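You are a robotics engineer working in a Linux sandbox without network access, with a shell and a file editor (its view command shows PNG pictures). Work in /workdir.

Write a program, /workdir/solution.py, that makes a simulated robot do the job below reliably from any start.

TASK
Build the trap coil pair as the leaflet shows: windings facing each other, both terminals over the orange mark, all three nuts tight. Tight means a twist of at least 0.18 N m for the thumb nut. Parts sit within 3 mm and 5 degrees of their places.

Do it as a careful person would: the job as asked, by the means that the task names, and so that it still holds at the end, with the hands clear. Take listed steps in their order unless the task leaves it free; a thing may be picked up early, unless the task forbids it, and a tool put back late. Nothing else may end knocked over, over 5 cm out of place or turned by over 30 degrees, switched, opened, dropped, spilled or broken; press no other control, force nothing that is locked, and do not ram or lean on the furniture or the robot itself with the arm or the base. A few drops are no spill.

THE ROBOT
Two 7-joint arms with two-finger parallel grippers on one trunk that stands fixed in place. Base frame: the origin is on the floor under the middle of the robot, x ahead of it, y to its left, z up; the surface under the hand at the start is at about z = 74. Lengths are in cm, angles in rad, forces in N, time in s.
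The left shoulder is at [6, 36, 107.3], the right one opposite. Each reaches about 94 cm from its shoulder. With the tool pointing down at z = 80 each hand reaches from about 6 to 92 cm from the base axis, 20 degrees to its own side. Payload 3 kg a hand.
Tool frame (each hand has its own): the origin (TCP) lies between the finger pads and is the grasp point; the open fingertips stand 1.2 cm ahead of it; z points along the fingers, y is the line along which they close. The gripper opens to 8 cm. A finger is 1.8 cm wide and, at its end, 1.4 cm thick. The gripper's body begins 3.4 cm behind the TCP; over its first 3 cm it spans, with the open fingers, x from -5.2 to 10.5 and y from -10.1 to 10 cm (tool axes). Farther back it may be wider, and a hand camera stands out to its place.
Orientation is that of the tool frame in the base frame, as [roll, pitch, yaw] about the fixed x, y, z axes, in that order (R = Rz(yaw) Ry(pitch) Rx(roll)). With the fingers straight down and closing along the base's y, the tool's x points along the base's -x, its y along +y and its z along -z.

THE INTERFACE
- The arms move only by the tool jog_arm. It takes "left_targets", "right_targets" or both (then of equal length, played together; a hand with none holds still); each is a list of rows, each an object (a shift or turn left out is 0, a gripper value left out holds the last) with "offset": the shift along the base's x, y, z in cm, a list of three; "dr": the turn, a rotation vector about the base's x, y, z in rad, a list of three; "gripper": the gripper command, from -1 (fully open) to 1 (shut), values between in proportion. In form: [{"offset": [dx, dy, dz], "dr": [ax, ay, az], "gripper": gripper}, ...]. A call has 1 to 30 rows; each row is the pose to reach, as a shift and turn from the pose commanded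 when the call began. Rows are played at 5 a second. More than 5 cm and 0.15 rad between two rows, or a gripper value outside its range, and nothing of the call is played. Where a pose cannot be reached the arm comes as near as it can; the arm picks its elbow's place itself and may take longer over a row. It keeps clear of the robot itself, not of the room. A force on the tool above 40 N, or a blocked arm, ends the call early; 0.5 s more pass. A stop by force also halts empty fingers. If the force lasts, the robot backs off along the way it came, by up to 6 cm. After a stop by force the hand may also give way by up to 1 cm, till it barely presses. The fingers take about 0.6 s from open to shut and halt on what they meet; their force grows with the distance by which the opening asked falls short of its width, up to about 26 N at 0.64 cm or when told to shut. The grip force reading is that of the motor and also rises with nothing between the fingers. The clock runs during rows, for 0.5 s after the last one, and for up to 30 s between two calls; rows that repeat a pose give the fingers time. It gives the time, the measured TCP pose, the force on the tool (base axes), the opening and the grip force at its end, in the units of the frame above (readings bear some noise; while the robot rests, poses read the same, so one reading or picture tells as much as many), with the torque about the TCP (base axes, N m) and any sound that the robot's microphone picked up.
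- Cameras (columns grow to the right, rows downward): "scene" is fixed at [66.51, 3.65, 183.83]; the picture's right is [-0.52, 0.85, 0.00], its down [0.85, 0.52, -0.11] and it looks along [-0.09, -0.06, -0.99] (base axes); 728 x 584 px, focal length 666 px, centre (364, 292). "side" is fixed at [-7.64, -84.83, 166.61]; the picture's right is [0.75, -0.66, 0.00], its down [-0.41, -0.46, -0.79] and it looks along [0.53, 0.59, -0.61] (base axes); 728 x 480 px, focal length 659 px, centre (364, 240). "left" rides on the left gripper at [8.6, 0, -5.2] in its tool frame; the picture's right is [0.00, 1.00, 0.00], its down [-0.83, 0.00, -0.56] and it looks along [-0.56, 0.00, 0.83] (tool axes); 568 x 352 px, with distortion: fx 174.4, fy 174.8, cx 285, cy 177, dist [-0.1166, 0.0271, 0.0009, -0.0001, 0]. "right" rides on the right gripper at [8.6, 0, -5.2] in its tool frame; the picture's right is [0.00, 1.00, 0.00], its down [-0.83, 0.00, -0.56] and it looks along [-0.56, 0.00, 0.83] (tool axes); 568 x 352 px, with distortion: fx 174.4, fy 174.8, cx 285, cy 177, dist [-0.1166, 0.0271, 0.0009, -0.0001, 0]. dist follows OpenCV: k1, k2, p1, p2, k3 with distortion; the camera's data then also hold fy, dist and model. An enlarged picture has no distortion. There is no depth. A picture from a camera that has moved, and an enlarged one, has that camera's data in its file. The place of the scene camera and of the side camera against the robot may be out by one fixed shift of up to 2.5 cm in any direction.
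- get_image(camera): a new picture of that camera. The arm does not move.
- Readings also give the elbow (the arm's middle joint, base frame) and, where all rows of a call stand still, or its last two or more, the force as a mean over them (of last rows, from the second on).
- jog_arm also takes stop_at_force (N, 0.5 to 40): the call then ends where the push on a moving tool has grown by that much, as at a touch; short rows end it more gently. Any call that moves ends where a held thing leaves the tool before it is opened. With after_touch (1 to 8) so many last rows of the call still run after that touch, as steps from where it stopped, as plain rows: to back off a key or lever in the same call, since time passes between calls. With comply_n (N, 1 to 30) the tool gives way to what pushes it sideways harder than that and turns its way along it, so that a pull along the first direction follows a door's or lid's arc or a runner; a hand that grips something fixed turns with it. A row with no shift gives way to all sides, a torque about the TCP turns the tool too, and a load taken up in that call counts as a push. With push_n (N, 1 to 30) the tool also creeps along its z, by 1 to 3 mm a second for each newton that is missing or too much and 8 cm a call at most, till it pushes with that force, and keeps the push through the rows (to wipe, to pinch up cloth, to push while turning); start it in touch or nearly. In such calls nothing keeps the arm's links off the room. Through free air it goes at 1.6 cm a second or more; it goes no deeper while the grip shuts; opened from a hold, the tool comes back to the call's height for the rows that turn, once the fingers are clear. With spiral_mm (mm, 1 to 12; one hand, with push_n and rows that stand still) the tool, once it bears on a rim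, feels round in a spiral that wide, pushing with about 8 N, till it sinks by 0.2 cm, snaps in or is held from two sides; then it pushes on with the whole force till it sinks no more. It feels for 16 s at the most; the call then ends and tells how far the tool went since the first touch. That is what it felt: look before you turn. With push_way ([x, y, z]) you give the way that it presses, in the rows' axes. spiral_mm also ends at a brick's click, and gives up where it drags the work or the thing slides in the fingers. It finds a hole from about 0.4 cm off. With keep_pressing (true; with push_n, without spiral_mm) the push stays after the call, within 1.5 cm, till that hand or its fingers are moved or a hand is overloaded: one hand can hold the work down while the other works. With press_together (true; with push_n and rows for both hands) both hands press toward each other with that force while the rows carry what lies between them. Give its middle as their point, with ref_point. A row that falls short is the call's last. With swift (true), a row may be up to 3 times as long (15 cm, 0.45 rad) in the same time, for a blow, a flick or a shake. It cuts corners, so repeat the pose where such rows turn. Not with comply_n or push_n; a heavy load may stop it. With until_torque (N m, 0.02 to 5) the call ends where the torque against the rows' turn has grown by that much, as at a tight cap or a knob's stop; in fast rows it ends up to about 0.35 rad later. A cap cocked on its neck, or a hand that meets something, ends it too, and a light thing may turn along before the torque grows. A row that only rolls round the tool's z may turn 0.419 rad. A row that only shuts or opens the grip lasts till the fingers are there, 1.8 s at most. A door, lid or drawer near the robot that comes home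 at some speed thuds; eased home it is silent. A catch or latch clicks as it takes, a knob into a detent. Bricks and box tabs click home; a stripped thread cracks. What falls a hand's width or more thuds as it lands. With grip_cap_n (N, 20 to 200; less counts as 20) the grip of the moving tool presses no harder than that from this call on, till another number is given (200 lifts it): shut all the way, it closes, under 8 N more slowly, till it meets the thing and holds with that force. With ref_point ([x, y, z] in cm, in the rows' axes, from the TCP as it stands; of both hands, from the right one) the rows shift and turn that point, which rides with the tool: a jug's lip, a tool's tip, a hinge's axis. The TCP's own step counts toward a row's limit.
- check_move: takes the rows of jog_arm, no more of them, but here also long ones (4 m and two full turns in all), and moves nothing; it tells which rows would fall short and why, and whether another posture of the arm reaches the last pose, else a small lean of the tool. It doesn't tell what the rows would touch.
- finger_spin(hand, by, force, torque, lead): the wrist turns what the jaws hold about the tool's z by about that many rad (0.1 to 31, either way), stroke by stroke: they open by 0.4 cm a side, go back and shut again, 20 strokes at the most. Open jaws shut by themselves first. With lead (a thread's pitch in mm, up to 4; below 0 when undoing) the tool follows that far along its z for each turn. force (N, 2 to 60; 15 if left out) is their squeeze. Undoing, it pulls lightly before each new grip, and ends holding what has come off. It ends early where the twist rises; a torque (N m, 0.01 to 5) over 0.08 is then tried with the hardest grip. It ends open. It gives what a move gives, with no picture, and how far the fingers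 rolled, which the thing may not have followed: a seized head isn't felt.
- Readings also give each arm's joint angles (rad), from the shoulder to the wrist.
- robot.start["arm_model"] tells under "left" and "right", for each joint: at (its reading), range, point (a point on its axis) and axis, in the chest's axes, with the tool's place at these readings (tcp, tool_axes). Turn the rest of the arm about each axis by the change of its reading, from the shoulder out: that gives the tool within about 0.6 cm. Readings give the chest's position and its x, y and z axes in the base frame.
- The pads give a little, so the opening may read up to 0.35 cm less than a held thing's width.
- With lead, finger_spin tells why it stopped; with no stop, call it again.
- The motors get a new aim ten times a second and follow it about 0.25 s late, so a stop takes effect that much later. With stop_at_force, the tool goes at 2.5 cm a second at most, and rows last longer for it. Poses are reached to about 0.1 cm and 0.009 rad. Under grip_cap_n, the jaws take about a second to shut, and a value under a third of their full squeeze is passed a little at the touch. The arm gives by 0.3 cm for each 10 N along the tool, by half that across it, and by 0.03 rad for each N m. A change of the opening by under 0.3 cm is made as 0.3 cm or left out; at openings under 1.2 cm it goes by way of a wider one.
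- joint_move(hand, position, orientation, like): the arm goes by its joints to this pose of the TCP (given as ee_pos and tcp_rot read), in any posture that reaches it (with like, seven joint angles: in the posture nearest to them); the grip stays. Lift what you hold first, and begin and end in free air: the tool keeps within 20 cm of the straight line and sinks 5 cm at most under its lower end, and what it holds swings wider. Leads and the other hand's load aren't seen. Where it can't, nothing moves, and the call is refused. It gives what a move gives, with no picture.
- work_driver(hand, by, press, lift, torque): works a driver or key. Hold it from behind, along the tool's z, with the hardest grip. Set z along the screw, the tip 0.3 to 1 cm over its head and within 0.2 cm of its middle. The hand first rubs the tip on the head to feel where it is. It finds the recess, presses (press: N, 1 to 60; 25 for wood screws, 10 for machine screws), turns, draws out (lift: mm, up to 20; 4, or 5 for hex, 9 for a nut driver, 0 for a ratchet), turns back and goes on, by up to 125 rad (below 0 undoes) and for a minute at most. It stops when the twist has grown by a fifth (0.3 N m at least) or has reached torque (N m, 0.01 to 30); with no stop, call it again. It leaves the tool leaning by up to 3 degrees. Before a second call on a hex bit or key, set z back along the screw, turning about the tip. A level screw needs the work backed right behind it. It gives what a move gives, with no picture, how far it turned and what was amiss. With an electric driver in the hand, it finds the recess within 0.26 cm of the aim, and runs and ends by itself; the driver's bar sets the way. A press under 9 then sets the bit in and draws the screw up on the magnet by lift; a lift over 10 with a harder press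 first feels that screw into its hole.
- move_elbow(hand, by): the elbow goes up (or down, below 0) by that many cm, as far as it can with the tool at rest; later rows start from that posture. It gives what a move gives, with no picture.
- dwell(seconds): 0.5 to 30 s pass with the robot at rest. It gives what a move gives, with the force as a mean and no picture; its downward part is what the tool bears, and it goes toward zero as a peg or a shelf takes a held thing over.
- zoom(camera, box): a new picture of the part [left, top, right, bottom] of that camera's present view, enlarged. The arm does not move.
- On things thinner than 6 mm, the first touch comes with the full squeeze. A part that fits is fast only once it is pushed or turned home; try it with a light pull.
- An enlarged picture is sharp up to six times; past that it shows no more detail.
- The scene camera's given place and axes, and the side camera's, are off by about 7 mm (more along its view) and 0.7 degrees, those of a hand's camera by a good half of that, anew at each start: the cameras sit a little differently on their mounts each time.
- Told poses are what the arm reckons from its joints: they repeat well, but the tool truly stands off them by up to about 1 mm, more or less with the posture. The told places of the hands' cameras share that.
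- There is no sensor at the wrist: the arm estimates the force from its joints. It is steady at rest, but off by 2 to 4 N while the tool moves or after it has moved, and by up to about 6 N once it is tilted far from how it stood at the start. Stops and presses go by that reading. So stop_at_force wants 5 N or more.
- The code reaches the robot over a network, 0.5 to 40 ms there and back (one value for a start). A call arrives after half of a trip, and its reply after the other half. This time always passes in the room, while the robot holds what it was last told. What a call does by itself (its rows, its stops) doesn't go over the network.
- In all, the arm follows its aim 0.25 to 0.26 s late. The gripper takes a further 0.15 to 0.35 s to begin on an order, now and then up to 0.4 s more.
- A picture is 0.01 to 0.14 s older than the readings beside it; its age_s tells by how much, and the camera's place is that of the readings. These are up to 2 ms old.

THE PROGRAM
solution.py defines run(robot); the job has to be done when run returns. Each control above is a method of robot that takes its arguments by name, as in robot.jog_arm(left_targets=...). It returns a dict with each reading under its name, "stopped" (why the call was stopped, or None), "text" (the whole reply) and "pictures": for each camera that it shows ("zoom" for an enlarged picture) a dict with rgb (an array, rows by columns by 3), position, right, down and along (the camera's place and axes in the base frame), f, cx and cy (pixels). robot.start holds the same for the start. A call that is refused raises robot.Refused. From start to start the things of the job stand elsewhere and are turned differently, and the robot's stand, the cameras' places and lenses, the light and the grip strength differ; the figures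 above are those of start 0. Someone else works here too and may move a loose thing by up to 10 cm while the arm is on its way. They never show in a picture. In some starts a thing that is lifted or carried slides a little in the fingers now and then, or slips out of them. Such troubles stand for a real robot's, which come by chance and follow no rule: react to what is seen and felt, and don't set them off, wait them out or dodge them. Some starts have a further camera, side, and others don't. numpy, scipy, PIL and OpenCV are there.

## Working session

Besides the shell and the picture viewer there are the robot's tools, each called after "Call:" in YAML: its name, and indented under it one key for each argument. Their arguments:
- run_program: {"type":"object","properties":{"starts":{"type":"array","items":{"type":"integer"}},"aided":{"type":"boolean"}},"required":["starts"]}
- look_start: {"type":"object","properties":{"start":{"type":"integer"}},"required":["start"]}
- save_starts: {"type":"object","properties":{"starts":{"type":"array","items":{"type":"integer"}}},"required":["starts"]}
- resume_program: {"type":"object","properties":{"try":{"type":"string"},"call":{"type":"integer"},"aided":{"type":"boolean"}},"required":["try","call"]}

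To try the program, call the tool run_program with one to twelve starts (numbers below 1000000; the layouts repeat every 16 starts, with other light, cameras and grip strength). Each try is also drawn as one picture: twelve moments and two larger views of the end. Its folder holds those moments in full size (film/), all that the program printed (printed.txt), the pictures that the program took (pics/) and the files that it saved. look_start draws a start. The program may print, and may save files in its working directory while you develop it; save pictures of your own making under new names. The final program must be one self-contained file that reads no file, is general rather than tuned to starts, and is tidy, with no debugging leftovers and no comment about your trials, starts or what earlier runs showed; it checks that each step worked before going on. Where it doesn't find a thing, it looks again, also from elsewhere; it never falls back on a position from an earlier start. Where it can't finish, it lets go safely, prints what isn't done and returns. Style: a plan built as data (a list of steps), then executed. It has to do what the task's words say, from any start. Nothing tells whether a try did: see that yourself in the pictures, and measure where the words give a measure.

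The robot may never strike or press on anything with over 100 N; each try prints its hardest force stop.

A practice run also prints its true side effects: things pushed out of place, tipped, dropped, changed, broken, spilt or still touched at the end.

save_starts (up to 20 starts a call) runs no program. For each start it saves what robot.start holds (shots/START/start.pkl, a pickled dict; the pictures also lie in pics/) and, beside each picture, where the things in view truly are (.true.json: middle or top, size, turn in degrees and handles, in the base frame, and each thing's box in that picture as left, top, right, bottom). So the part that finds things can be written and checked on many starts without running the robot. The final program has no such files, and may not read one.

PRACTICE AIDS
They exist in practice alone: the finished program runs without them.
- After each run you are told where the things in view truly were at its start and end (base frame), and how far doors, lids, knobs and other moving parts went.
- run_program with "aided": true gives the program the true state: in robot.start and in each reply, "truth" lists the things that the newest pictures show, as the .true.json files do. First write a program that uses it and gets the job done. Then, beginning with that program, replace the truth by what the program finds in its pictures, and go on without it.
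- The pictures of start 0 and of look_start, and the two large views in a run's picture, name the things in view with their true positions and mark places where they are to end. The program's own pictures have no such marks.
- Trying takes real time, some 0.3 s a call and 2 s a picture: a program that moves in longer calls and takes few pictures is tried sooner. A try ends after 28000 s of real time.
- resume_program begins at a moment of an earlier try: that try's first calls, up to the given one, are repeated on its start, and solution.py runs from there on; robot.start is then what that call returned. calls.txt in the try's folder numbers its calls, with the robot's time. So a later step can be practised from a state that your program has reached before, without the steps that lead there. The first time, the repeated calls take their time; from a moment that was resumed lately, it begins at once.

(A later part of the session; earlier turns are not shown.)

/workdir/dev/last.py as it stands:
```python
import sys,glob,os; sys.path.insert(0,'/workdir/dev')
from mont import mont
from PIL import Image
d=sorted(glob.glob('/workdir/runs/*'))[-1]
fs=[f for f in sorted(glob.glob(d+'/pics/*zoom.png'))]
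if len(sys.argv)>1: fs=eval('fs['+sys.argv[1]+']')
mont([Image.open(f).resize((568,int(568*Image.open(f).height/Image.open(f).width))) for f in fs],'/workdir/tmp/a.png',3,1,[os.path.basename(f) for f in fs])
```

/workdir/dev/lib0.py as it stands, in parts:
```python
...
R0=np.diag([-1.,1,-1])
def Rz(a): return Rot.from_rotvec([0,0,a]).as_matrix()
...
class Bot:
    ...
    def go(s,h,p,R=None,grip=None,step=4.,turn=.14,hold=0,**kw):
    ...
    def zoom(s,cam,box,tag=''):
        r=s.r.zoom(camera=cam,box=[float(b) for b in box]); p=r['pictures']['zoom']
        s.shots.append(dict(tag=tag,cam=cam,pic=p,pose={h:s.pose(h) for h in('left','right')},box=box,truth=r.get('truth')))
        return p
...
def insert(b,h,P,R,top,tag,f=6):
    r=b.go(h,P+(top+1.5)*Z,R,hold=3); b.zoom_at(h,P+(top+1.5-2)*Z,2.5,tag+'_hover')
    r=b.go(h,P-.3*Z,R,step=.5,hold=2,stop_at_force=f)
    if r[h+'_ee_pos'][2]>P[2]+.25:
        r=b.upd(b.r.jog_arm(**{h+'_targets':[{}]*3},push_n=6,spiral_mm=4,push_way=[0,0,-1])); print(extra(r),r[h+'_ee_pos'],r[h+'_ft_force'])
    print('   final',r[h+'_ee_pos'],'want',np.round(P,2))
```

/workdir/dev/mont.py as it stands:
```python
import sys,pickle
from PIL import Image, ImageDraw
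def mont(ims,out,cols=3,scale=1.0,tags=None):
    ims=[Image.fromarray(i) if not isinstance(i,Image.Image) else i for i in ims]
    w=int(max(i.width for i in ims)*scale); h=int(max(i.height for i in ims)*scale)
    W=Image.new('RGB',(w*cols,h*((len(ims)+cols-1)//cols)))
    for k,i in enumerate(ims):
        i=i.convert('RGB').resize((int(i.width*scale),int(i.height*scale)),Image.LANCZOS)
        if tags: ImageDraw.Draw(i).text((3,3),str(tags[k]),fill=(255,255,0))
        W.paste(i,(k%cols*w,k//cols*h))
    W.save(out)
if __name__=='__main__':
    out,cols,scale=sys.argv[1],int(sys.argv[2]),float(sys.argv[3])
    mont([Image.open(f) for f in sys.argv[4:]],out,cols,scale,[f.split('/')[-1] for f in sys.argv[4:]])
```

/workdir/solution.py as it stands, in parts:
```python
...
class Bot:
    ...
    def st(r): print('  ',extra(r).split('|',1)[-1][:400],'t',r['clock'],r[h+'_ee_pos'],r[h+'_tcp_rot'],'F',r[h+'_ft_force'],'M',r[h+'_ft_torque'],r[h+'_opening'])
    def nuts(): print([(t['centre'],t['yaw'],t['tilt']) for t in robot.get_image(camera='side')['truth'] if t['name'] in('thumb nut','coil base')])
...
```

View /workdir/tmp/a.png

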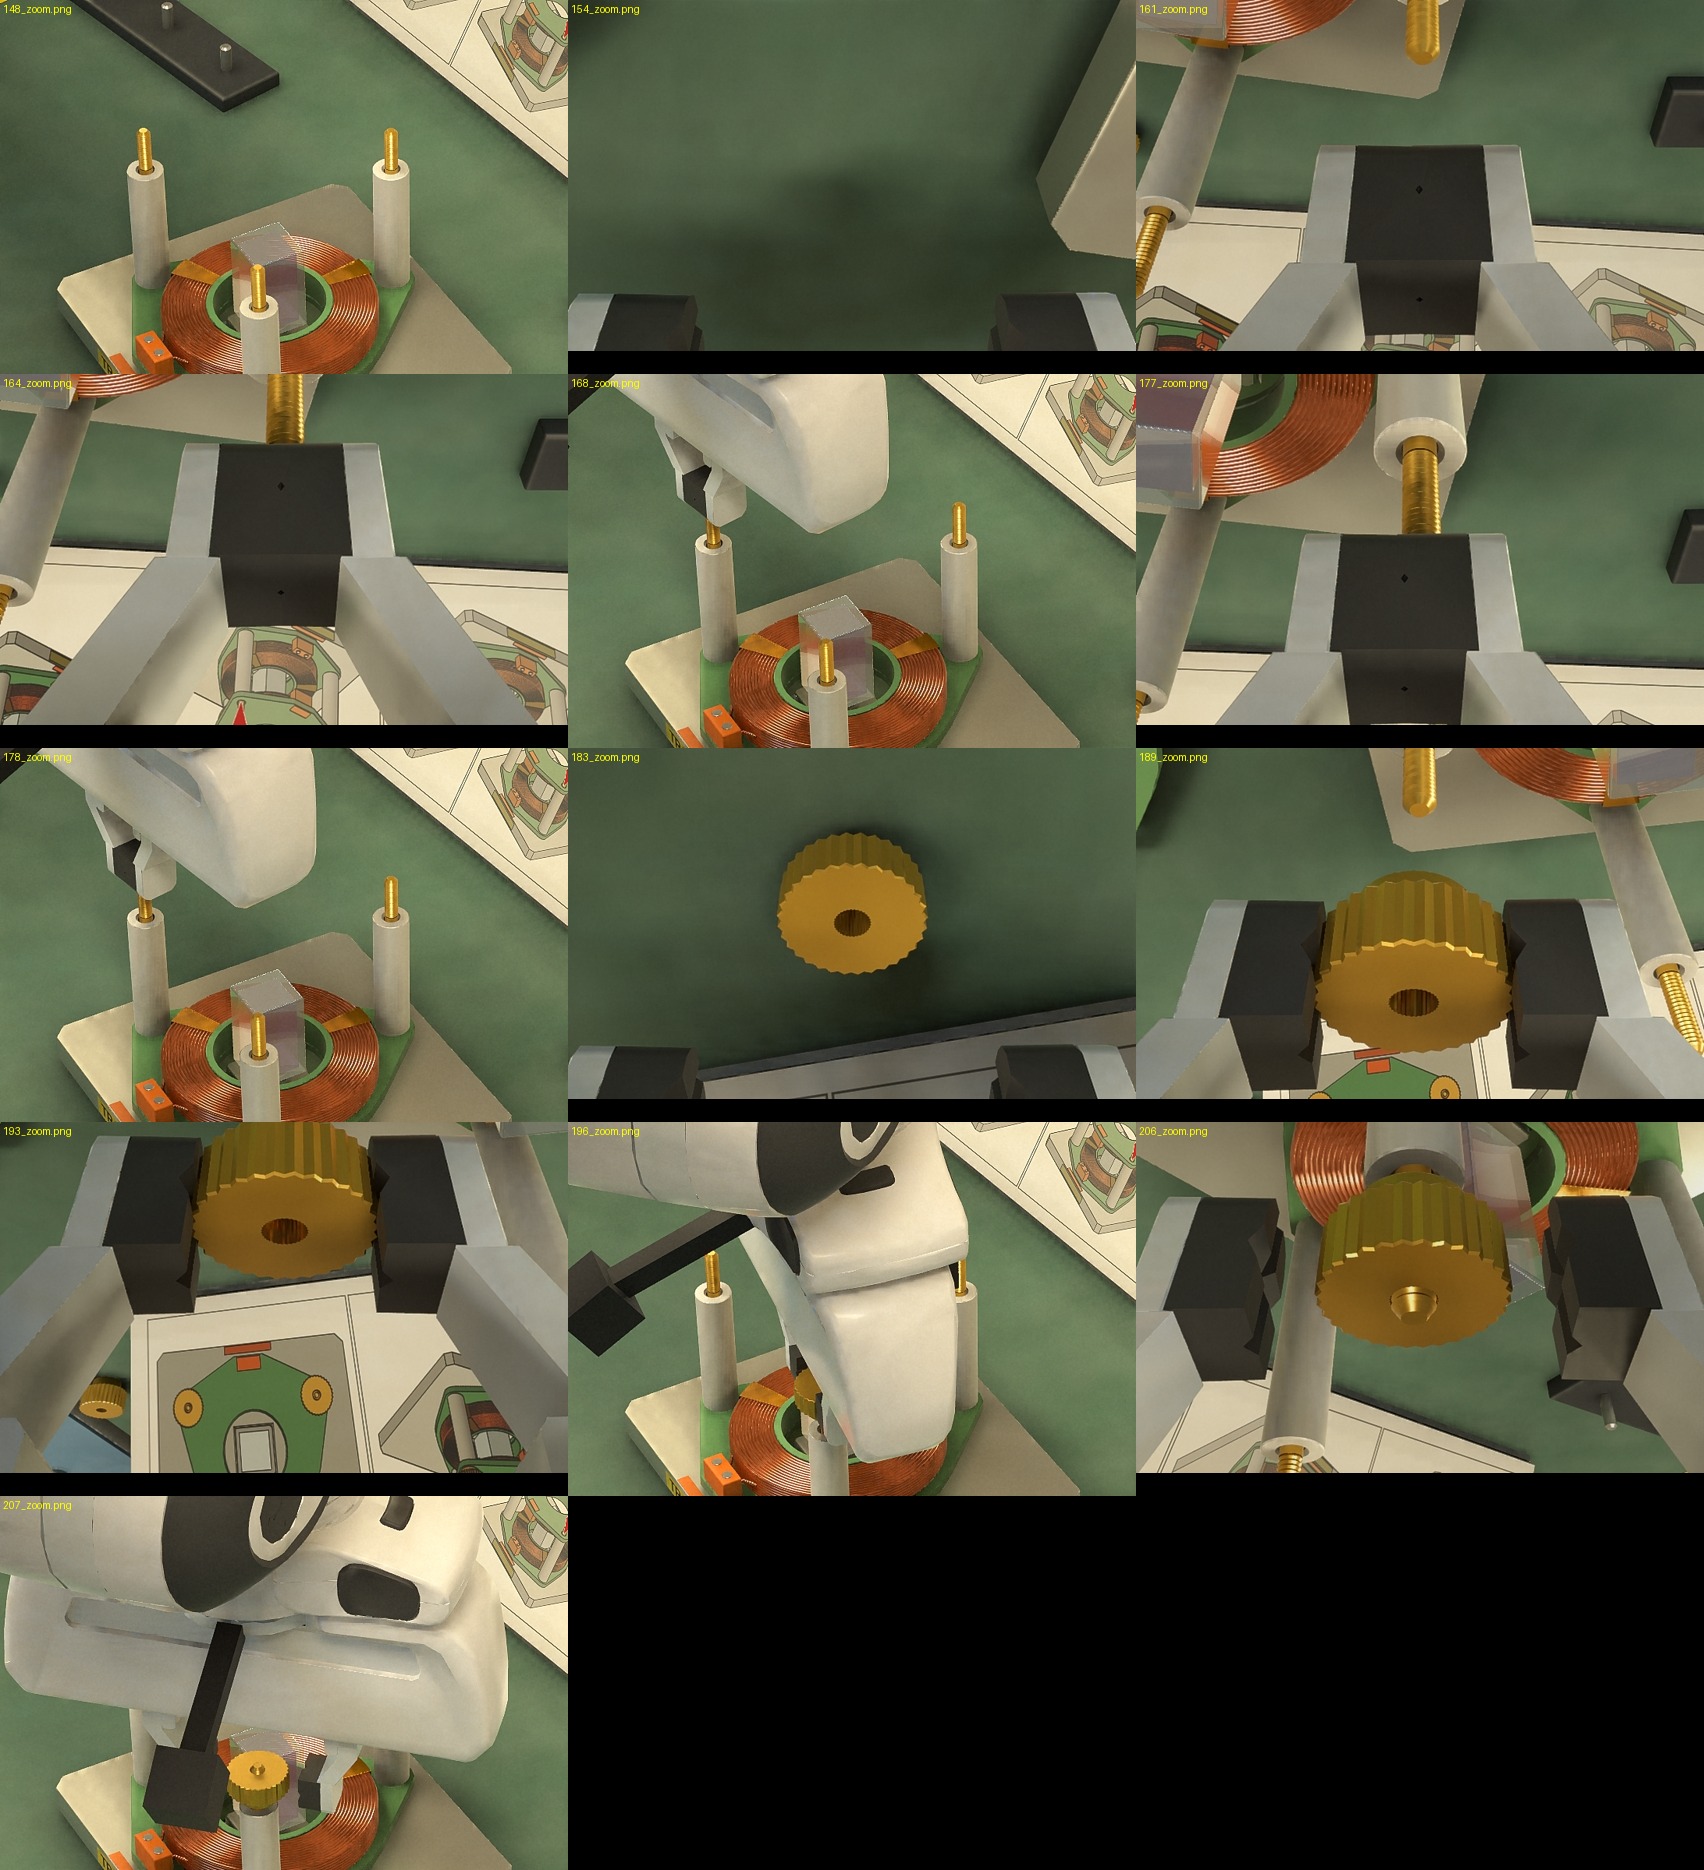

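```bash
cd /workdir; ls -l --time-style=full-iso runs/007_start0 runs/006_start0 | cut -c30-; ls -l --time-style=full-iso runs/007_start0/pics/*.png | cut -c30- | sed -n '1p;2p;10p;20p;30p;$p'; diff <(cut -d' ' -f1-5 runs/006_start0/calls.txt) <(head -123 runs/007_start0/calls.txt| cut -d' ' -f1-5) | head -20; sed -n '24,30p' runs/006_start0/calls.txt; python3 dev/mont.py tmp/a.png 4 0.55 runs/007_start0/film/0[0-7]*
```

```text
2203 1970-01-01 00:00:00.000000000 +0000 calls.txt
4096 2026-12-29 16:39:30.706421916 +0000 film
2369 1970-01-01 00:00:00.000000000 +0000 film.png
4096 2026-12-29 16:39:24.826717905 +0000 pics
8469 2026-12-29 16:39:23.836853897 +0000 printed.txt
8752 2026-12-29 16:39:24.846421669 +0000 shots.pkl
6022 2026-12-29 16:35:48.625158516 +0000 solution.py



234 1970-01-01 00:00:00.000000000 +0000 calls.txt
096 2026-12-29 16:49:00.058445930 +0000 film
660 1970-01-01 00:00:00.000000000 +0000 film.png
096 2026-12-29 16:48:46.066635295 +0000 pics
248 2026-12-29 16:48:45.118445300 +0000 printed.txt
389 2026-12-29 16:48:46.077757113 +0000 shots.pkl
923 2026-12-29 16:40:07.463031831 +0000 solution.py
12 1970-01-01 00:00:00.000000000 +0000 runs/007_start0/pics/148_zoom.png
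57 1970-01-01 00:00:00.000000000 +0000 runs/007_start0/pics/154_zoom.png
80 1970-01-01 00:00:00.000000000 +0000 runs/007_start0/pics/174_side.png
85 1970-01-01 00:00:00.000000000 +0000 runs/007_start0/pics/199_side.png
08 1970-01-01 00:00:00.000000000 +0000 runs/007_start0/pics/207_zoom.png
58,123c58,123
< 58 88.8 s jog_arm
< 59 97.3 s jog_arm
< 60 98.6 s jog_arm
< 61 99.9 s jog_arm
< 62 99.9 s get_image
< 63 101.8 s jog_arm
< 64 103.4 s jog_arm
< 65 103.4 s zoom
< 66 105.9 s jog_arm
< 67 107.4 s jog_arm
< 68 109.3 s jog_arm
< 69 110.8 s jog_arm
< 70 110.8 s zoom
< 71 112.6 s jog_arm
< 72 113.9 s jog_arm
< 73 113.9 s zoom
< 74 118.9 s jog_arm
< 75 120.2 s jog_arm
< 76 121.5 s jog_arm
24 34.2 s get_image
25 34.2 s get_image
26 34.2 s zoom
27 35.2 s dwell
28 36.1 s jog_arm
29 37.9 s jog_arm
30 37.9 s zoom
```

View /workdir/tmp/a.png

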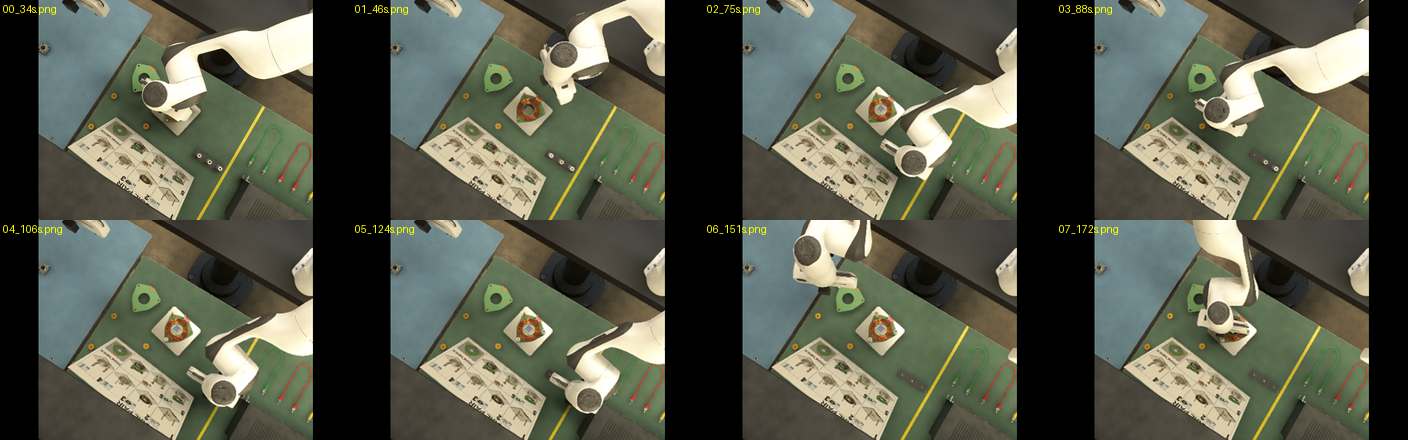

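```bash
cd /workdir; cat dev/lib0.py > solution.py; cat >> solution.py <<'EOF'
def run(robot):
    import io,contextlib
    b=Bot(robot); out={}
    with contextlib.redirect_stdout(io.StringIO()):
        b.go('left',[40,52,104],R0,step=4.9); b.go('right',[40,-52,104],R0,step=4.9)
        r=robot.get_image(camera='scene'); out['scene']=r['pictures']['scene']; out['truth']=r['truth']+robot.start['truth']
        b.go('left',[48,14,104],R0,step=4.9,hold=2); out['left']=b.zoom('left',[0,0,568,352])
    pickle.dump(out,open('survey.pkl','wb'))
EOF
```

```text
(no output)
```

Call:
run_program:
  starts: [1,5,9,10,19,28]
  aided: true

```text
start 1: the program ran to its end; ended at 8 s after 5 calls; force stops 0; side effects: none; picture: runs/008_start1/film.png
truly, at the start (base frame, cm): coil base middle [72.1, -8.3, 79.2], turned -79.0 degrees; trap coil middle [65.1, 17.2, 74.9], turned -102.0 degrees; science cell middle [80.5, -25.0, 76.8], turned 114.0 degrees; trap coil middle [61.7, -28.7, 74.9], turned 80.0 degrees; coil spacer middle [80.8, 16.4, 77.9], turned -64.0 degrees; coil spacer middle [83.0, 12.1, 77.9], turned -64.0 degrees; coil spacer middle [85.1, 7.8, 77.9], turned -64.0 degrees; thumb nut middle [86.0, -10.1, 74.7], turned -113.0 degrees; thumb nut middle [72.0, 5.7, 74.7], turned 37.0 degrees; thumb nut middle [55.6, -9.9, 74.7], turned 24.0 degrees; green patch lead middle [62.1, 33.5, 74.3]; green plug middle [73.1, 30.2, 74.6], turned -90.0 degrees
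truly, at the end (base frame, cm): coil base middle [72.1, -8.3, 79.2], turned -79.0 degrees; trap coil middle [65.1, 17.2, 74.9], turned -102.0 degrees; science cell middle [80.5, -25.0, 76.8], turned 114.0 degrees; trap coil middle [61.7, -28.7, 74.9], turned 80.0 degrees; coil spacer middle [80.8, 16.4, 77.9], turned -64.0 degrees; coil spacer middle [83.0, 12.1, 77.9], turned -64.0 degrees; coil spacer middle [85.1, 7.8, 77.9], turned -64.0 degrees; thumb nut middle [86.0, -10.1, 74.7], turned -113.0 degrees; thumb nut middle [72.0, 5.7, 74.7], turned 37.0 degrees; thumb nut middle [55.6, -9.9, 74.7], turned 24.0 degrees; green patch lead middle [62.1, 33.5, 74.3]; green plug middle [73.1, 30.2, 74.6], turned -90.0 degrees; green plug middle [73.1, 36.8, 74.6], turned -90.0 degrees

start 5: the program ran to its end; ended at 7 s after 5 calls; force stops 0; side effects: none; picture: runs/008_start5/film.png
truly, at the start (base frame, cm): coil base middle [68.2, -8.2, 79.2], turned 29.0 degrees; trap coil middle [57.7, 17.7, 74.9], turned -49.0 degrees; science cell middle [52.6, -33.3, 76.8], turned -76.0 degrees; trap coil middle [64.6, -28.6, 74.9], turned 76.0 degrees; coil spacer middle [79.7, 16.0, 77.9], turned -96.0 degrees; coil spacer middle [79.2, 11.2, 77.9], turned -96.0 degrees; coil spacer middle [78.7, 6.4, 77.9], turned -96.0 degrees; thumb nut middle [76.7, -28.5, 74.7], turned 136.0 degrees; thumb nut middle [80.0, -22.9, 74.7], turned -121.0 degrees; thumb nut middle [77.2, -34.8, 74.7], turned 141.0 degrees; green plug middle [63.1, 30.2, 74.6], turned -90.0 degrees; spacer stand middle [79.2, 11.2, 75.1], turned -96.0 degrees; green patch lead middle [52.1, 33.5, 74.3]; green plug middle [63.1, 36.8, 74.6], turned -90.0 degrees; red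 plug middle [63.1, 44.2, 74.6], turned -90.0 degrees
truly, at the end (base frame, cm): coil base middle [68.2, -8.2, 79.2], turned 29.0 degrees; trap coil middle [57.7, 17.7, 74.9], turned -49.0 degrees; science cell middle [52.6, -33.3, 76.8], turned -76.0 degrees; trap coil middle [64.6, -28.6, 74.9], turned 76.0 degrees; coil spacer middle [79.7, 16.0, 77.9], turned -96.0 degrees; coil spacer middle [79.2, 11.2, 77.9], turned -96.0 degrees; coil spacer middle [78.7, 6.4, 77.9], turned -96.0 degrees; thumb nut middle [76.7, -28.5, 74.7], turned 136.0 degrees; thumb nut middle [80.0, -22.9, 74.7], turned -121.0 degrees; thumb nut middle [77.2, -34.8, 74.7], turned 141.0 degrees; green patch lead middle [52.1, 33.5, 74.3]; green plug middle [63.1, 30.2, 74.6], turned -90.0 degrees; green plug middle [63.1, 36.8, 74.6], turned -90.0 degrees; spacer stand middle [79.2, 11.2, 75.1], turned -96.0 degrees; red plug middle [63.1, 44.2, 74.6], turned -90.0 degrees; red patch lead middle [52.1, 47.5, 74.3]

start 9: the program ran to its end; ended at 7 s after 5 calls; force stops 0; side effects: none; picture: runs/008_start9/film.png
truly, at the start (base frame, cm): coil base middle [60.3, 2.6, 79.2], turned -66.0 degrees; trap coil middle [49.6, 30.4, 74.9], turned -97.0 degrees; science cell middle [45.2, 5.2, 76.8], turned 17.0 degrees; trap coil middle [54.0, -17.1, 74.9], turned 89.0 degrees; coil spacer middle [62.1, 26.7, 77.9], turned -71.0 degrees; coil spacer middle [63.7, 22.2, 77.9], turned -71.0 degrees; coil spacer middle [65.2, 17.6, 77.9], turned -71.0 degrees; thumb nut middle [46.1, -7.1, 74.7], turned 57.0 degrees; thumb nut middle [44.1, -23.5, 74.7], turned -93.0 degrees; thumb nut middle [68.5, -15.8, 74.7], turned -113.0 degrees; green plug middle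 [58.1, 40.2, 74.6], turned -90.0 degrees; spacer stand middle [63.7, 22.2, 75.1], turned -71.0 degrees; green patch lead middle [47.1, 43.5, 74.3]; green plug middle [58.1, 46.8, 74.6], turned -90.0 degrees; red plug middle [58.1, 54.2, 74.6], turned -90.0 degrees; red patch lead middle [47.1, 57.5, 74.3]
truly, at the end (base frame, cm): coil base middle [60.3, 2.6, 79.2], turned -66.0 degrees; trap coil middle [49.6, 30.4, 74.9], turned -97.0 degrees; science cell middle [45.2, 5.2, 76.8], turned 17.0 degrees; trap coil middle [54.0, -17.1, 74.9], turned 89.0 degrees; coil spacer middle [62.1, 26.7, 77.9], turned -71.0 degrees; coil spacer middle [63.7, 22.2, 77.9], turned -71.0 degrees; coil spacer middle [65.2, 17.6, 77.9], turned -71.0 degrees; thumb nut middle [46.1, -7.1, 74.7], turned 57.0 degrees; thumb nut middle [44.1, -23.5, 74.7], turned -93.0 degrees; thumb nut middle [68.5, -15.8, 74.7], turned -113.0 degrees; spacer stand middle [63.7, 22.2, 75.1], turned -71.0 degrees; silver end plate middle [63.5, -62.5, 75.0], turned -90.0 degrees; green plug middle [58.1, 40.2, 74.6], turned -90.0 degrees; green patch lead middle [47.1, 43.5, 74.3]; cage rod middle [71.5, -66.9, 80.6], turned -90.0 degrees; red cage plate middle [63.5, -71.0, 74.6], turned -90.0 degrees

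start 10: the program ran to its end; ended at 7 s after 5 calls; force stops 0; side effects: none; picture: runs/008_start10/film.png
truly, at the start (base frame, cm): coil base middle [57.3, -6.1, 79.2], turned -96.0 degrees; trap coil middle [55.0, 17.5, 74.9], turned -17.0 degrees; science cell middle [70.0, -14.8, 76.8], turned 64.0 degrees; trap coil middle [56.7, -24.6, 74.9], turned 96.0 degrees; coil spacer middle [72.1, 20.0, 77.9], turned -106.0 degrees; coil spacer middle [70.8, 15.4, 77.9], turned -106.0 degrees; coil spacer middle [69.5, 10.8, 77.9], turned -106.0 degrees; thumb nut middle [43.1, -7.8, 74.7], turned -6.0 degrees; thumb nut middle [77.7, -31.3, 74.7], turned 21.0 degrees; thumb nut middle [68.2, -24.6, 74.7], turned -16.0 degrees; spacer stand middle [70.8, 15.4, 75.1], turned -106.0 degrees; green plug middle [58.1, 30.2, 74.6], turned -90.0 degrees; green plug middle [58.1, 36.8, 74.6], turned -90.0 degrees; green patch lead middle [47.1, 33.5, 74.3]; coil leaflet middle [87.7, 1.5, 87.3], turned -93.0 degrees; red plug middle [58.1, 44.2, 74.6], turned -90.0 degrees
truly, at the end (base frame, cm): coil base middle [57.3, -6.1, 79.2], turned -96.0 degrees; trap coil middle [55.0, 17.5, 74.9], turned -17.0 degrees; science cell middle [70.0, -14.8, 76.8], turned 64.0 degrees; trap coil middle [56.7, -24.6, 74.9], turned 96.0 degrees; coil spacer middle [72.1, 20.0, 77.9], turned -106.0 degrees; coil spacer middle [70.8, 15.4, 77.9], turned -106.0 degrees; coil spacer middle [69.5, 10.8, 77.9], turned -106.0 degrees; thumb nut middle [43.1, -7.8, 74.7], turned -6.0 degrees; thumb nut middle [77.7, -31.3, 74.7], turned 21.0 degrees; thumb nut middle [68.2, -24.6, 74.7], turned -16.0 degrees; green plug middle [58.1, 30.2, 74.6], turned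 -90.0 degrees; green patch lead middle [47.1, 33.5, 74.3]; spacer stand middle [70.8, 15.4, 75.1], turned -106.0 degrees; green plug middle [58.1, 36.8, 74.6], turned -90.0 degrees; silver end plate middle [63.5, -72.5, 75.0], turned -90.0 degrees; red plug middle [58.1, 44.2, 74.6], turned -90.0 degrees

start 19: the program ran to its end; ended at 7 s after 5 calls; force stops 0; side effects: none; picture: runs/008_start19/film.png
truly, at the start (base frame, cm): coil base middle [54.2, -6.9, 79.2], turned -7.0 degrees; trap coil middle [54.9, 14.4, 74.9], turned -63.0 degrees; science cell middle [65.7, -18.8, 76.8], turned -111.0 degrees; trap coil middle [54.5, -27.0, 74.9], turned 84.0 degrees; coil spacer middle [71.7, 15.5, 77.9], turned -109.0 degrees; coil spacer middle [70.1, 11.0, 77.9], turned -109.0 degrees; coil spacer middle [68.5, 6.4, 77.9], turned -109.0 degrees; thumb nut middle [67.7, -24.3, 74.7], turned -133.0 degrees; thumb nut middle [72.3, -4.7, 74.7], turned 107.0 degrees; thumb nut middle [39.0, -27.0, 74.7], turned -33.0 degrees; green plug middle [58.1, 30.2, 74.6], turned -90.0 degrees; green patch lead middle [47.1, 33.5, 74.3]; green plug middle [58.1, 36.8, 74.6], turned -90.0 degrees; red plug middle [58.1, 44.2, 74.6], turned -90.0 degrees; red patch lead middle [47.1, 47.5, 74.3]; spacer stand middle [70.1, 11.0, 75.1], turned -109.0 degrees
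truly, at the end (base frame, cm): coil base middle [54.2, -6.9, 79.2], turned -7.0 degrees; trap coil middle [54.9, 14.4, 74.9], turned -63.0 degrees; science cell middle [65.7, -18.8, 76.8], turned -111.0 degrees; trap coil middle [54.5, -27.0, 74.9], turned 84.0 degrees; coil spacer middle [71.7, 15.5, 77.9], turned -109.0 degrees; coil spacer middle [70.1, 11.0, 77.9], turned -109.0 degrees; coil spacer middle [68.5, 6.4, 77.9], turned -109.0 degrees; thumb nut middle [67.7, -24.3, 74.7], turned -133.0 degrees; thumb nut middle [72.3, -4.7, 74.7], turned 107.0 degrees; thumb nut middle [39.0, -27.0, 74.7], turned -33.0 degrees; green plug middle [58.1, 30.2, 74.6], turned -90.0 degrees; green patch lead middle [47.1, 33.5, 74.3]; spacer stand middle [70.1, 11.0, 75.1], turned -109.0 degrees; green plug middle [58.1, 36.8, 74.6], turned -90.0 degrees; silver end plate middle [63.5, -72.5, 75.0], turned -90.0 degrees; red plug middle [58.1, 44.2, 74.6], turned -90.0 degrees

start 28: the program ran to its end; ended at 9 s after 5 calls; force stops 0; side effects: none; picture: runs/008_start28/film.png
truly, at the start (base frame, cm): coil base middle [62.6, 7.1, 79.2], turned -86.0 degrees; trap coil middle [57.8, 25.2, 74.9], turned 91.0 degrees; science cell middle [46.6, 6.6, 76.8], turned -150.0 degrees; trap coil middle [59.2, -14.0, 74.9], turned 88.0 degrees; coil spacer middle [68.2, 29.4, 77.9], turned -91.0 degrees; coil spacer middle [68.1, 24.6, 77.9], turned -91.0 degrees; coil spacer middle [68.0, 19.8, 77.9], turned -91.0 degrees; thumb nut middle [44.1, 1.2, 74.7], turned -79.0 degrees; thumb nut middle [78.9, -16.4, 74.7], turned 160.0 degrees; thumb nut middle [40.8, -7.9, 74.7], turned 30.0 degrees; spacer stand middle [68.1, 24.6, 75.1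], turned -91.0 degrees; green plug middle [58.1, 45.2, 74.6], turned -90.0 degrees; coil leaflet middle [85.0, 13.5, 87.3], turned -97.0 degrees; green plug middle [58.1, 51.8, 74.6], turned -90.0 degrees; green patch lead middle [47.1, 48.5, 74.3]
truly, at the end (base frame, cm): coil base middle [62.6, 7.1, 79.2], turned -86.0 degrees; trap coil middle [57.8, 25.2, 74.9], turned 91.0 degrees; science cell middle [46.6, 6.6, 76.8], turned -150.0 degrees; trap coil middle [59.2, -14.0, 74.9], turned 88.0 degrees; coil spacer middle [68.2, 29.4, 77.9], turned -91.0 degrees; coil spacer middle [68.1, 24.6, 77.9], turned -91.0 degrees; coil spacer middle [68.0, 19.8, 77.9], turned -91.0 degrees; thumb nut middle [44.1, 1.2, 74.7], turned -79.0 degrees; thumb nut middle [78.9, -16.4, 74.7], turned 160.0 degrees; thumb nut middle [40.8, -7.9, 74.7], turned 30.0 degrees; spacer stand middle [68.1, 24.6, 75.1], turned -91.0 degrees; silver end plate middle [63.5, -57.5, 75.0], turned -90.0 degrees; red cage plate middle [63.5, -66.0, 74.6], turned -90.0 degrees; cage rod middle [71.5, -61.9, 80.6], turned -90.0 degrees; cage rod middle [71.5, -65.3, 80.6], turned -90.0 degrees; coil leaflet middle [85.0, 13.5, 87.3], turned -97.0 degrees
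```

Call:
save_starts:
  starts: [16,17,18,20,21,22,23,24,25,26,27,29,30,31]

```text
shots/16: start.pkl, pics/000_scene.true.json, pics/000_right.true.json, pics/000_left.true.json, pics/000_side.true.json
shots/17: start.pkl, pics/000_scene.true.json, pics/000_right.true.json, pics/000_left.true.json, pics/000_side.true.json
shots/18: start.pkl, pics/000_scene.true.json, pics/000_right.true.json, pics/000_left.true.json, pics/000_side.true.json
shots/20: start.pkl, pics/000_scene.true.json, pics/000_right.true.json, pics/000_left.true.json, pics/000_side.true.json
shots/21: start.pkl, pics/000_scene.true.json, pics/000_right.true.json, pics/000_left.true.json, pics/000_side.true.json
shots/22: start.pkl, pics/000_scene.true.json, pics/000_right.true.json, pics/000_left.true.json, pics/000_side.true.json
shots/23: start.pkl, pics/000_scene.true.json, pics/000_right.true.json, pics/000_left.true.json, pics/000_side.true.json
shots/24: start.pkl, pics/000_scene.true.json, pics/000_right.true.json, pics/000_left.true.json, pics/000_side.true.json
shots/25: start.pkl, pics/000_scene.true.json, pics/000_right.true.json, pics/000_left.true.json, pics/000_side.true.json
shots/26: start.pkl, pics/000_scene.true.json, pics/000_right.true.json, pics/000_left.true.json, pics/000_side.true.json
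shots/27: start.pkl, pics/000_scene.true.json, pics/000_right.true.json, pics/000_left.true.json, pics/000_side.true.json
shots/29: start.pkl, pics/000_scene.true.json, pics/000_right.true.json, pics/000_left.true.json, pics/000_side.true.json
shots/30: start.pkl, pics/000_scene.true.json, pics/000_right.true.json, pics/000_left.true.json, pics/000_side.true.json
shots/31: start.pkl, pics/000_scene.true.json, pics/000_right.true.json, pics/000_left.true.json, pics/000_side.true.json
```

```bash
cd /workdir; ls -l --time-style=full-iso runs/0{08,09,1*}*/survey.pkl | cut -c35-; python3 - <<'EOF'
import sys,pickle,glob; sys.path.insert(0,'dev')
from mont import mont
fs=sorted(glob.glob('runs/*/survey.pkl')); S=[pickle.load(open(f,'rb')) for f in fs]
mont([s['scene']['rgb'] for s in S]+[s['left']['rgb'] for s in S[:3]],'tmp/a.png',3,.8,[f[5:-11] for f in fs]*2)
for s in range(16,32):
    try: st=pickle.load(open(f'shots/{s}/start.pkl','rb')); print(s,list(st['pictures']),st['pictures']['scene']['position'],st['pictures']['scene']['f'],st['pictures']['left']['f'])
    except FileNotFoundError: pass
EOF
```

```text
026-12-29 16:52:02.854322128 +0000 runs/008_start1/survey.pkl
026-12-29 16:52:04.532100808 +0000 runs/008_start10/survey.pkl
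026-12-29 16:52:01.757311094 +0000 runs/008_start19/survey.pkl
026-12-29 16:52:12.536031713 +0000 runs/008_start28/survey.pkl
026-12-29 16:52:11.107731502 +0000 runs/008_start5/survey.pkl
026-12-29 16:52:02.422014659 +0000 runs/008_start9/survey.pkl
16 ['scene', 'right', 'left', 'side'] [ 15.25  10.53 177.41] 797.3 174.4
17 ['scene', 'right', 'left', 'side'] [ 72.31   8.36 173.3 ] 746.9 174.4
18 ['scene', 'right', 'left', 'side'] [ 32.03  -8.12 175.45] 561.0 174.4
20 ['scene', 'right', 'left', 'side'] [ 38.06  -2.87 169.97] 630.8 174.4
21 ['scene', 'right', 'left', 'side'] [ 36.31  -4.26 175.99] 779.8 174.4
22 ['scene', 'right', 'left', 'side'] [ 34.18 -15.58 175.91] 743.9 174.4
23 ['scene', 'right', 'left', 'side'] [ 26.83  11.52 172.08] 622.3 174.4
24 ['scene', 'right', 'left', 'side'] [ 41.81  -0.56 172.15] 656.1 174.4
25 ['scene', 'right', 'left', 'side'] [ 24.94   6.18 169.01] 649.9 174.4
26 ['scene', 'right', 'left', 'side'] [ 89.07  -2.51 171.17] 732.6 174.4
27 ['scene', 'right', 'left', 'side'] [ 26.99  -5.67 169.51] 682.1 174.4
29 ['scene', 'right', 'left', 'side'] [ 47.51  10.64 175.45] 644.6 174.4
30 ['scene', 'right', 'left', 'side'] [ 14.76  11.64 204.46] 802.3 174.4
31 ['scene', 'right', 'left', 'side'] [ 2.3460e+01 -8.0000e-02  1.7475e+02] 615.4 174.4ls: cannot access 'runs/009*/survey.pkl': No such file or directory
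ls: cannot access 'runs/01**/survey.pkl': No such file or directory
```

View /workdir/tmp/a.png

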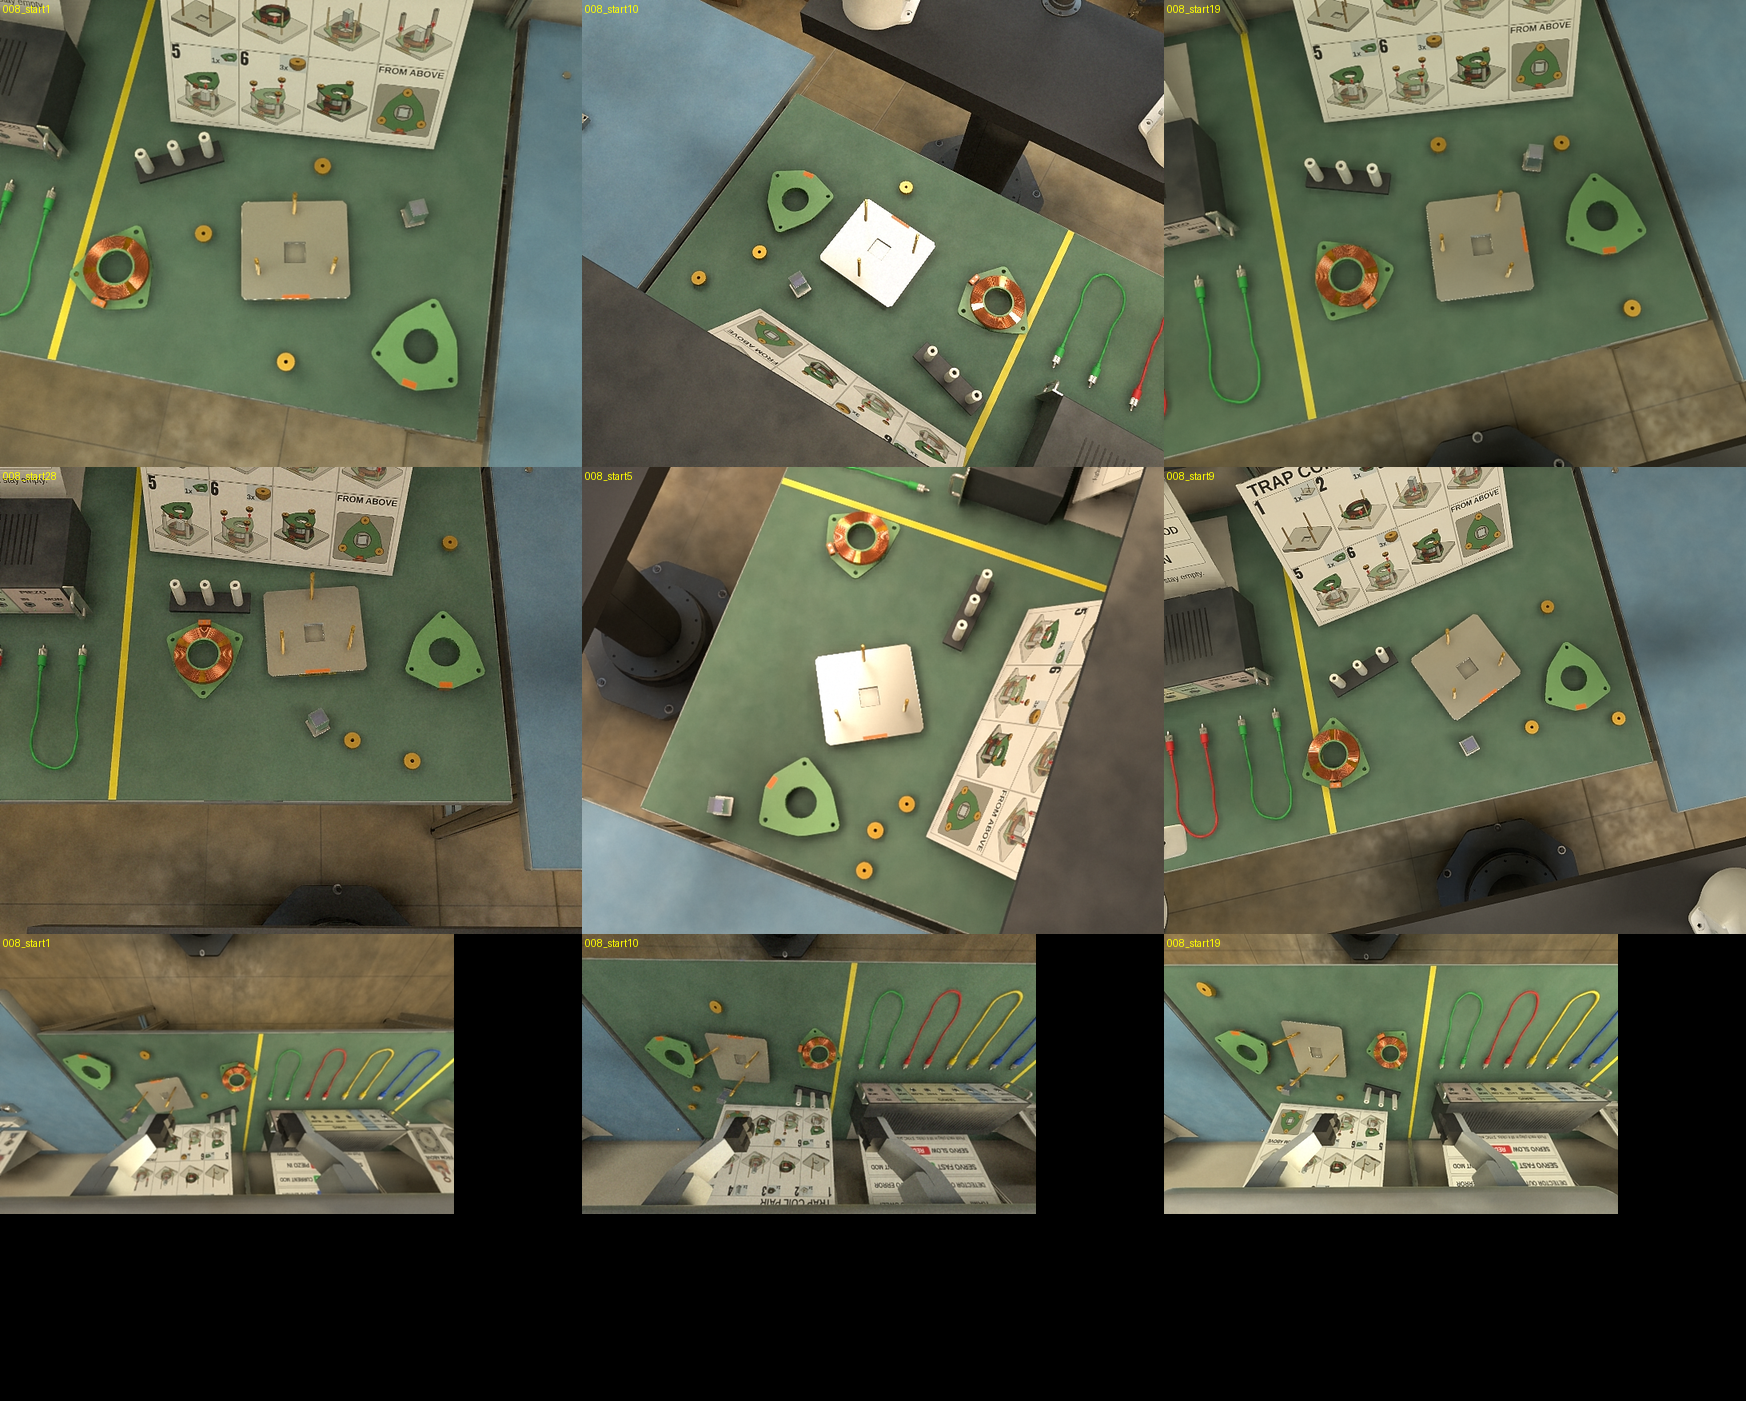

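```bash
cd /workdir
cat > dev/t3.py <<'EOF'
import sys,glob,json; sys.path.insert(0,'dev')
from geo0 import *
np.set_printoptions(precision=2,suppress=True,linewidth=200)
def ray(p,u,v):
    d=np.array(p['along'])+(u-p['cx'])/p['f']*np.array(p['right'])+(v-p['cy'])/p['f']*np.array(p['down']); return np.array(p['position']),d
st=pickle.load(open('shots/0/start.pkl','rb'))['pictures']
c,d=ray(st['scene'],170,474); c2,d2=ray(st['side'],570,135); c3,d3=ray(st['side'],470,85)
for z in (110,115,120,125,130):
    print('shelf',z,c+d*(z-c[2])/d[2],c2+d2*(z-c2[2])/d2[2],c3+d3*(z-c3[2])/d3[2])
# leaflet corners in scene pic of start 0
for uv in ((206,312),(412,468)): c,d=ray(st['scene'],*uv); print('leaf bottom',c+d*(74.2-c[2])/d[2])
c,d=ray(st['scene'],78,390); print('leaf top',c+d*(100.5-c[2])/d[2])
rows={}
for s in range(32):
    try: st=pickle.load(open(f'shots/{s}/start.pkl','rb'))
    except: continue
    for camn in ('scene',):
        p=st['pictures'][camn]; I=np.log(cv2.GaussianBlur(p['rgb'].astype(np.float32),(0,0),.7)+6)
        F=np.dstack([I[...,0]-I[...,1],I[...,2]-I[...,1],I[...,1]])
        g=(F[...,0]<-.08)&(F[...,1]<-.1)&(F[...,2]>3.8); mat=np.median(F[g],0)
        rows.setdefault('mat',[]).append(mat); rows.setdefault('matlo',[]).append(np.percentile(F[g],3,axis=0)-mat);rows.setdefault('mathi',[]).append(np.percentile(F[g],93,axis=0)-mat)
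        for t in json.load(open(f'shots/{s}/pics/000_{camn}.true.json'))['things']:
            if 'box' not in t: continue
            l,tp,r,b=t['box']; u,v=(l+r)/2,(tp+b)/2; w=(r-l)/2
            if min(l,tp)<2 or r>725 or b>581: continue
            a=np.arange(24)*np.pi/12; n=t['name']
            if n=='trap coil': n+=str(t['tilt']); rr=.6*w
            else: rr={'thumb nut':.55*w,'coil base':.45*w,'science cell':.3*w,'coil spacer':1,'coil leaflet':.3*w}.get(n)
            if rr is None: continue
            val=np.median(F[(v+rr*np.sin(a)).astype(int),(u+rr*np.cos(a)).astype(int)],0)-mat
            rows.setdefault(n,[]).append(val)
for k,v in rows.items(): print(f'{k:14s}',len(v),*[np.percentile(v,q,axis=0) for q in (0,10,50,90,100)])
EOF
python3 dev/t3.py
```

```text
shelf 110 [ 87.41  -8.18 110.  ] [ 88.7 -31.3 110. ] [ 91.3   -5.66 110.  ]
shelf 115 [ 85.99  -7.38 115.  ] [ 80.19 -36.03 115.  ] [ 82.56 -12.66 115.  ]
shelf 120 [ 84.58  -6.58 120.  ] [ 71.68 -40.76 120.  ] [ 73.82 -19.65 120.  ]
shelf 125 [ 83.16  -5.77 125.  ] [ 63.17 -45.48 125.  ] [ 65.09 -26.64 125.  ]
shelf 130 [ 81.75  -4.97 130.  ] [ 54.66 -50.21 130.  ] [ 56.35 -33.63 130.  ]
leaf bottom [ 72.61 -23.18  74.2 ]
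leaf bottom [76.44 18.78 74.2 ]
leaf top [ 87.55 -24.99 100.5 ]
mat            30 [-0.23 -0.35  4.32] [-0.2  -0.32  4.53] [-0.16 -0.28  4.63] [-0.14 -0.26  4.78] [-0.12 -0.23  4.87]
matlo          30 [-0.12 -0.26 -0.57] [-0.11 -0.25 -0.48] [-0.09 -0.24 -0.39] [-0.04 -0.17 -0.34] [-0.03 -0.12 -0.31]
mathi          30 [0.02 0.01 0.12] [0.02 0.02 0.14] [0.03 0.02 0.18] [0.03 0.03 0.24] [0.03 0.03 0.31]
coil base      30 [0.18 0.02 0.25] [0.23 0.02 0.27] [0.26 0.04 0.3 ] [0.27 0.1  0.52] [0.27 0.26 0.84]
trap coil0     30 [ 0.21 -0.46 -0.48] [ 0.23 -0.4  -0.36] [ 0.65 -0.34 -0.23] [ 0.81 -0.18 -0.  ] [ 0.84 -0.03  0.27]
science cell   30 [ 0.04  0.08 -0.17] [ 0.12  0.14 -0.  ] [0.19 0.27 0.19] [0.22 0.36 0.3 ] [0.23 0.4  0.64]
trap coil180   30 [-0.12 -0.27  0.24] [-0.11 -0.26  0.38] [-0.09 -0.24  0.46] [-0.01 -0.11  0.51] [0.21 0.12 0.57]
coil spacer    90 [ 0.14 -0.05 -0.25] [0.2  0.08 0.17] [0.21 0.11 0.29] [0.23 0.14 0.44] [0.25 0.2  0.67]
thumb nut      88 [ 0.19 -0.91 -0.09] [ 0.44 -0.85  0.07] [ 0.48 -0.81  0.24] [ 0.49 -0.74  0.55] [ 0.51 -0.33  0.8 ]
coil leaflet   1 [0.23 0.12 0.53] [0.23 0.12 0.53] [0.23 0.12 0.53] [0.23 0.12 0.53] [0.23 0.12 0.53]
```

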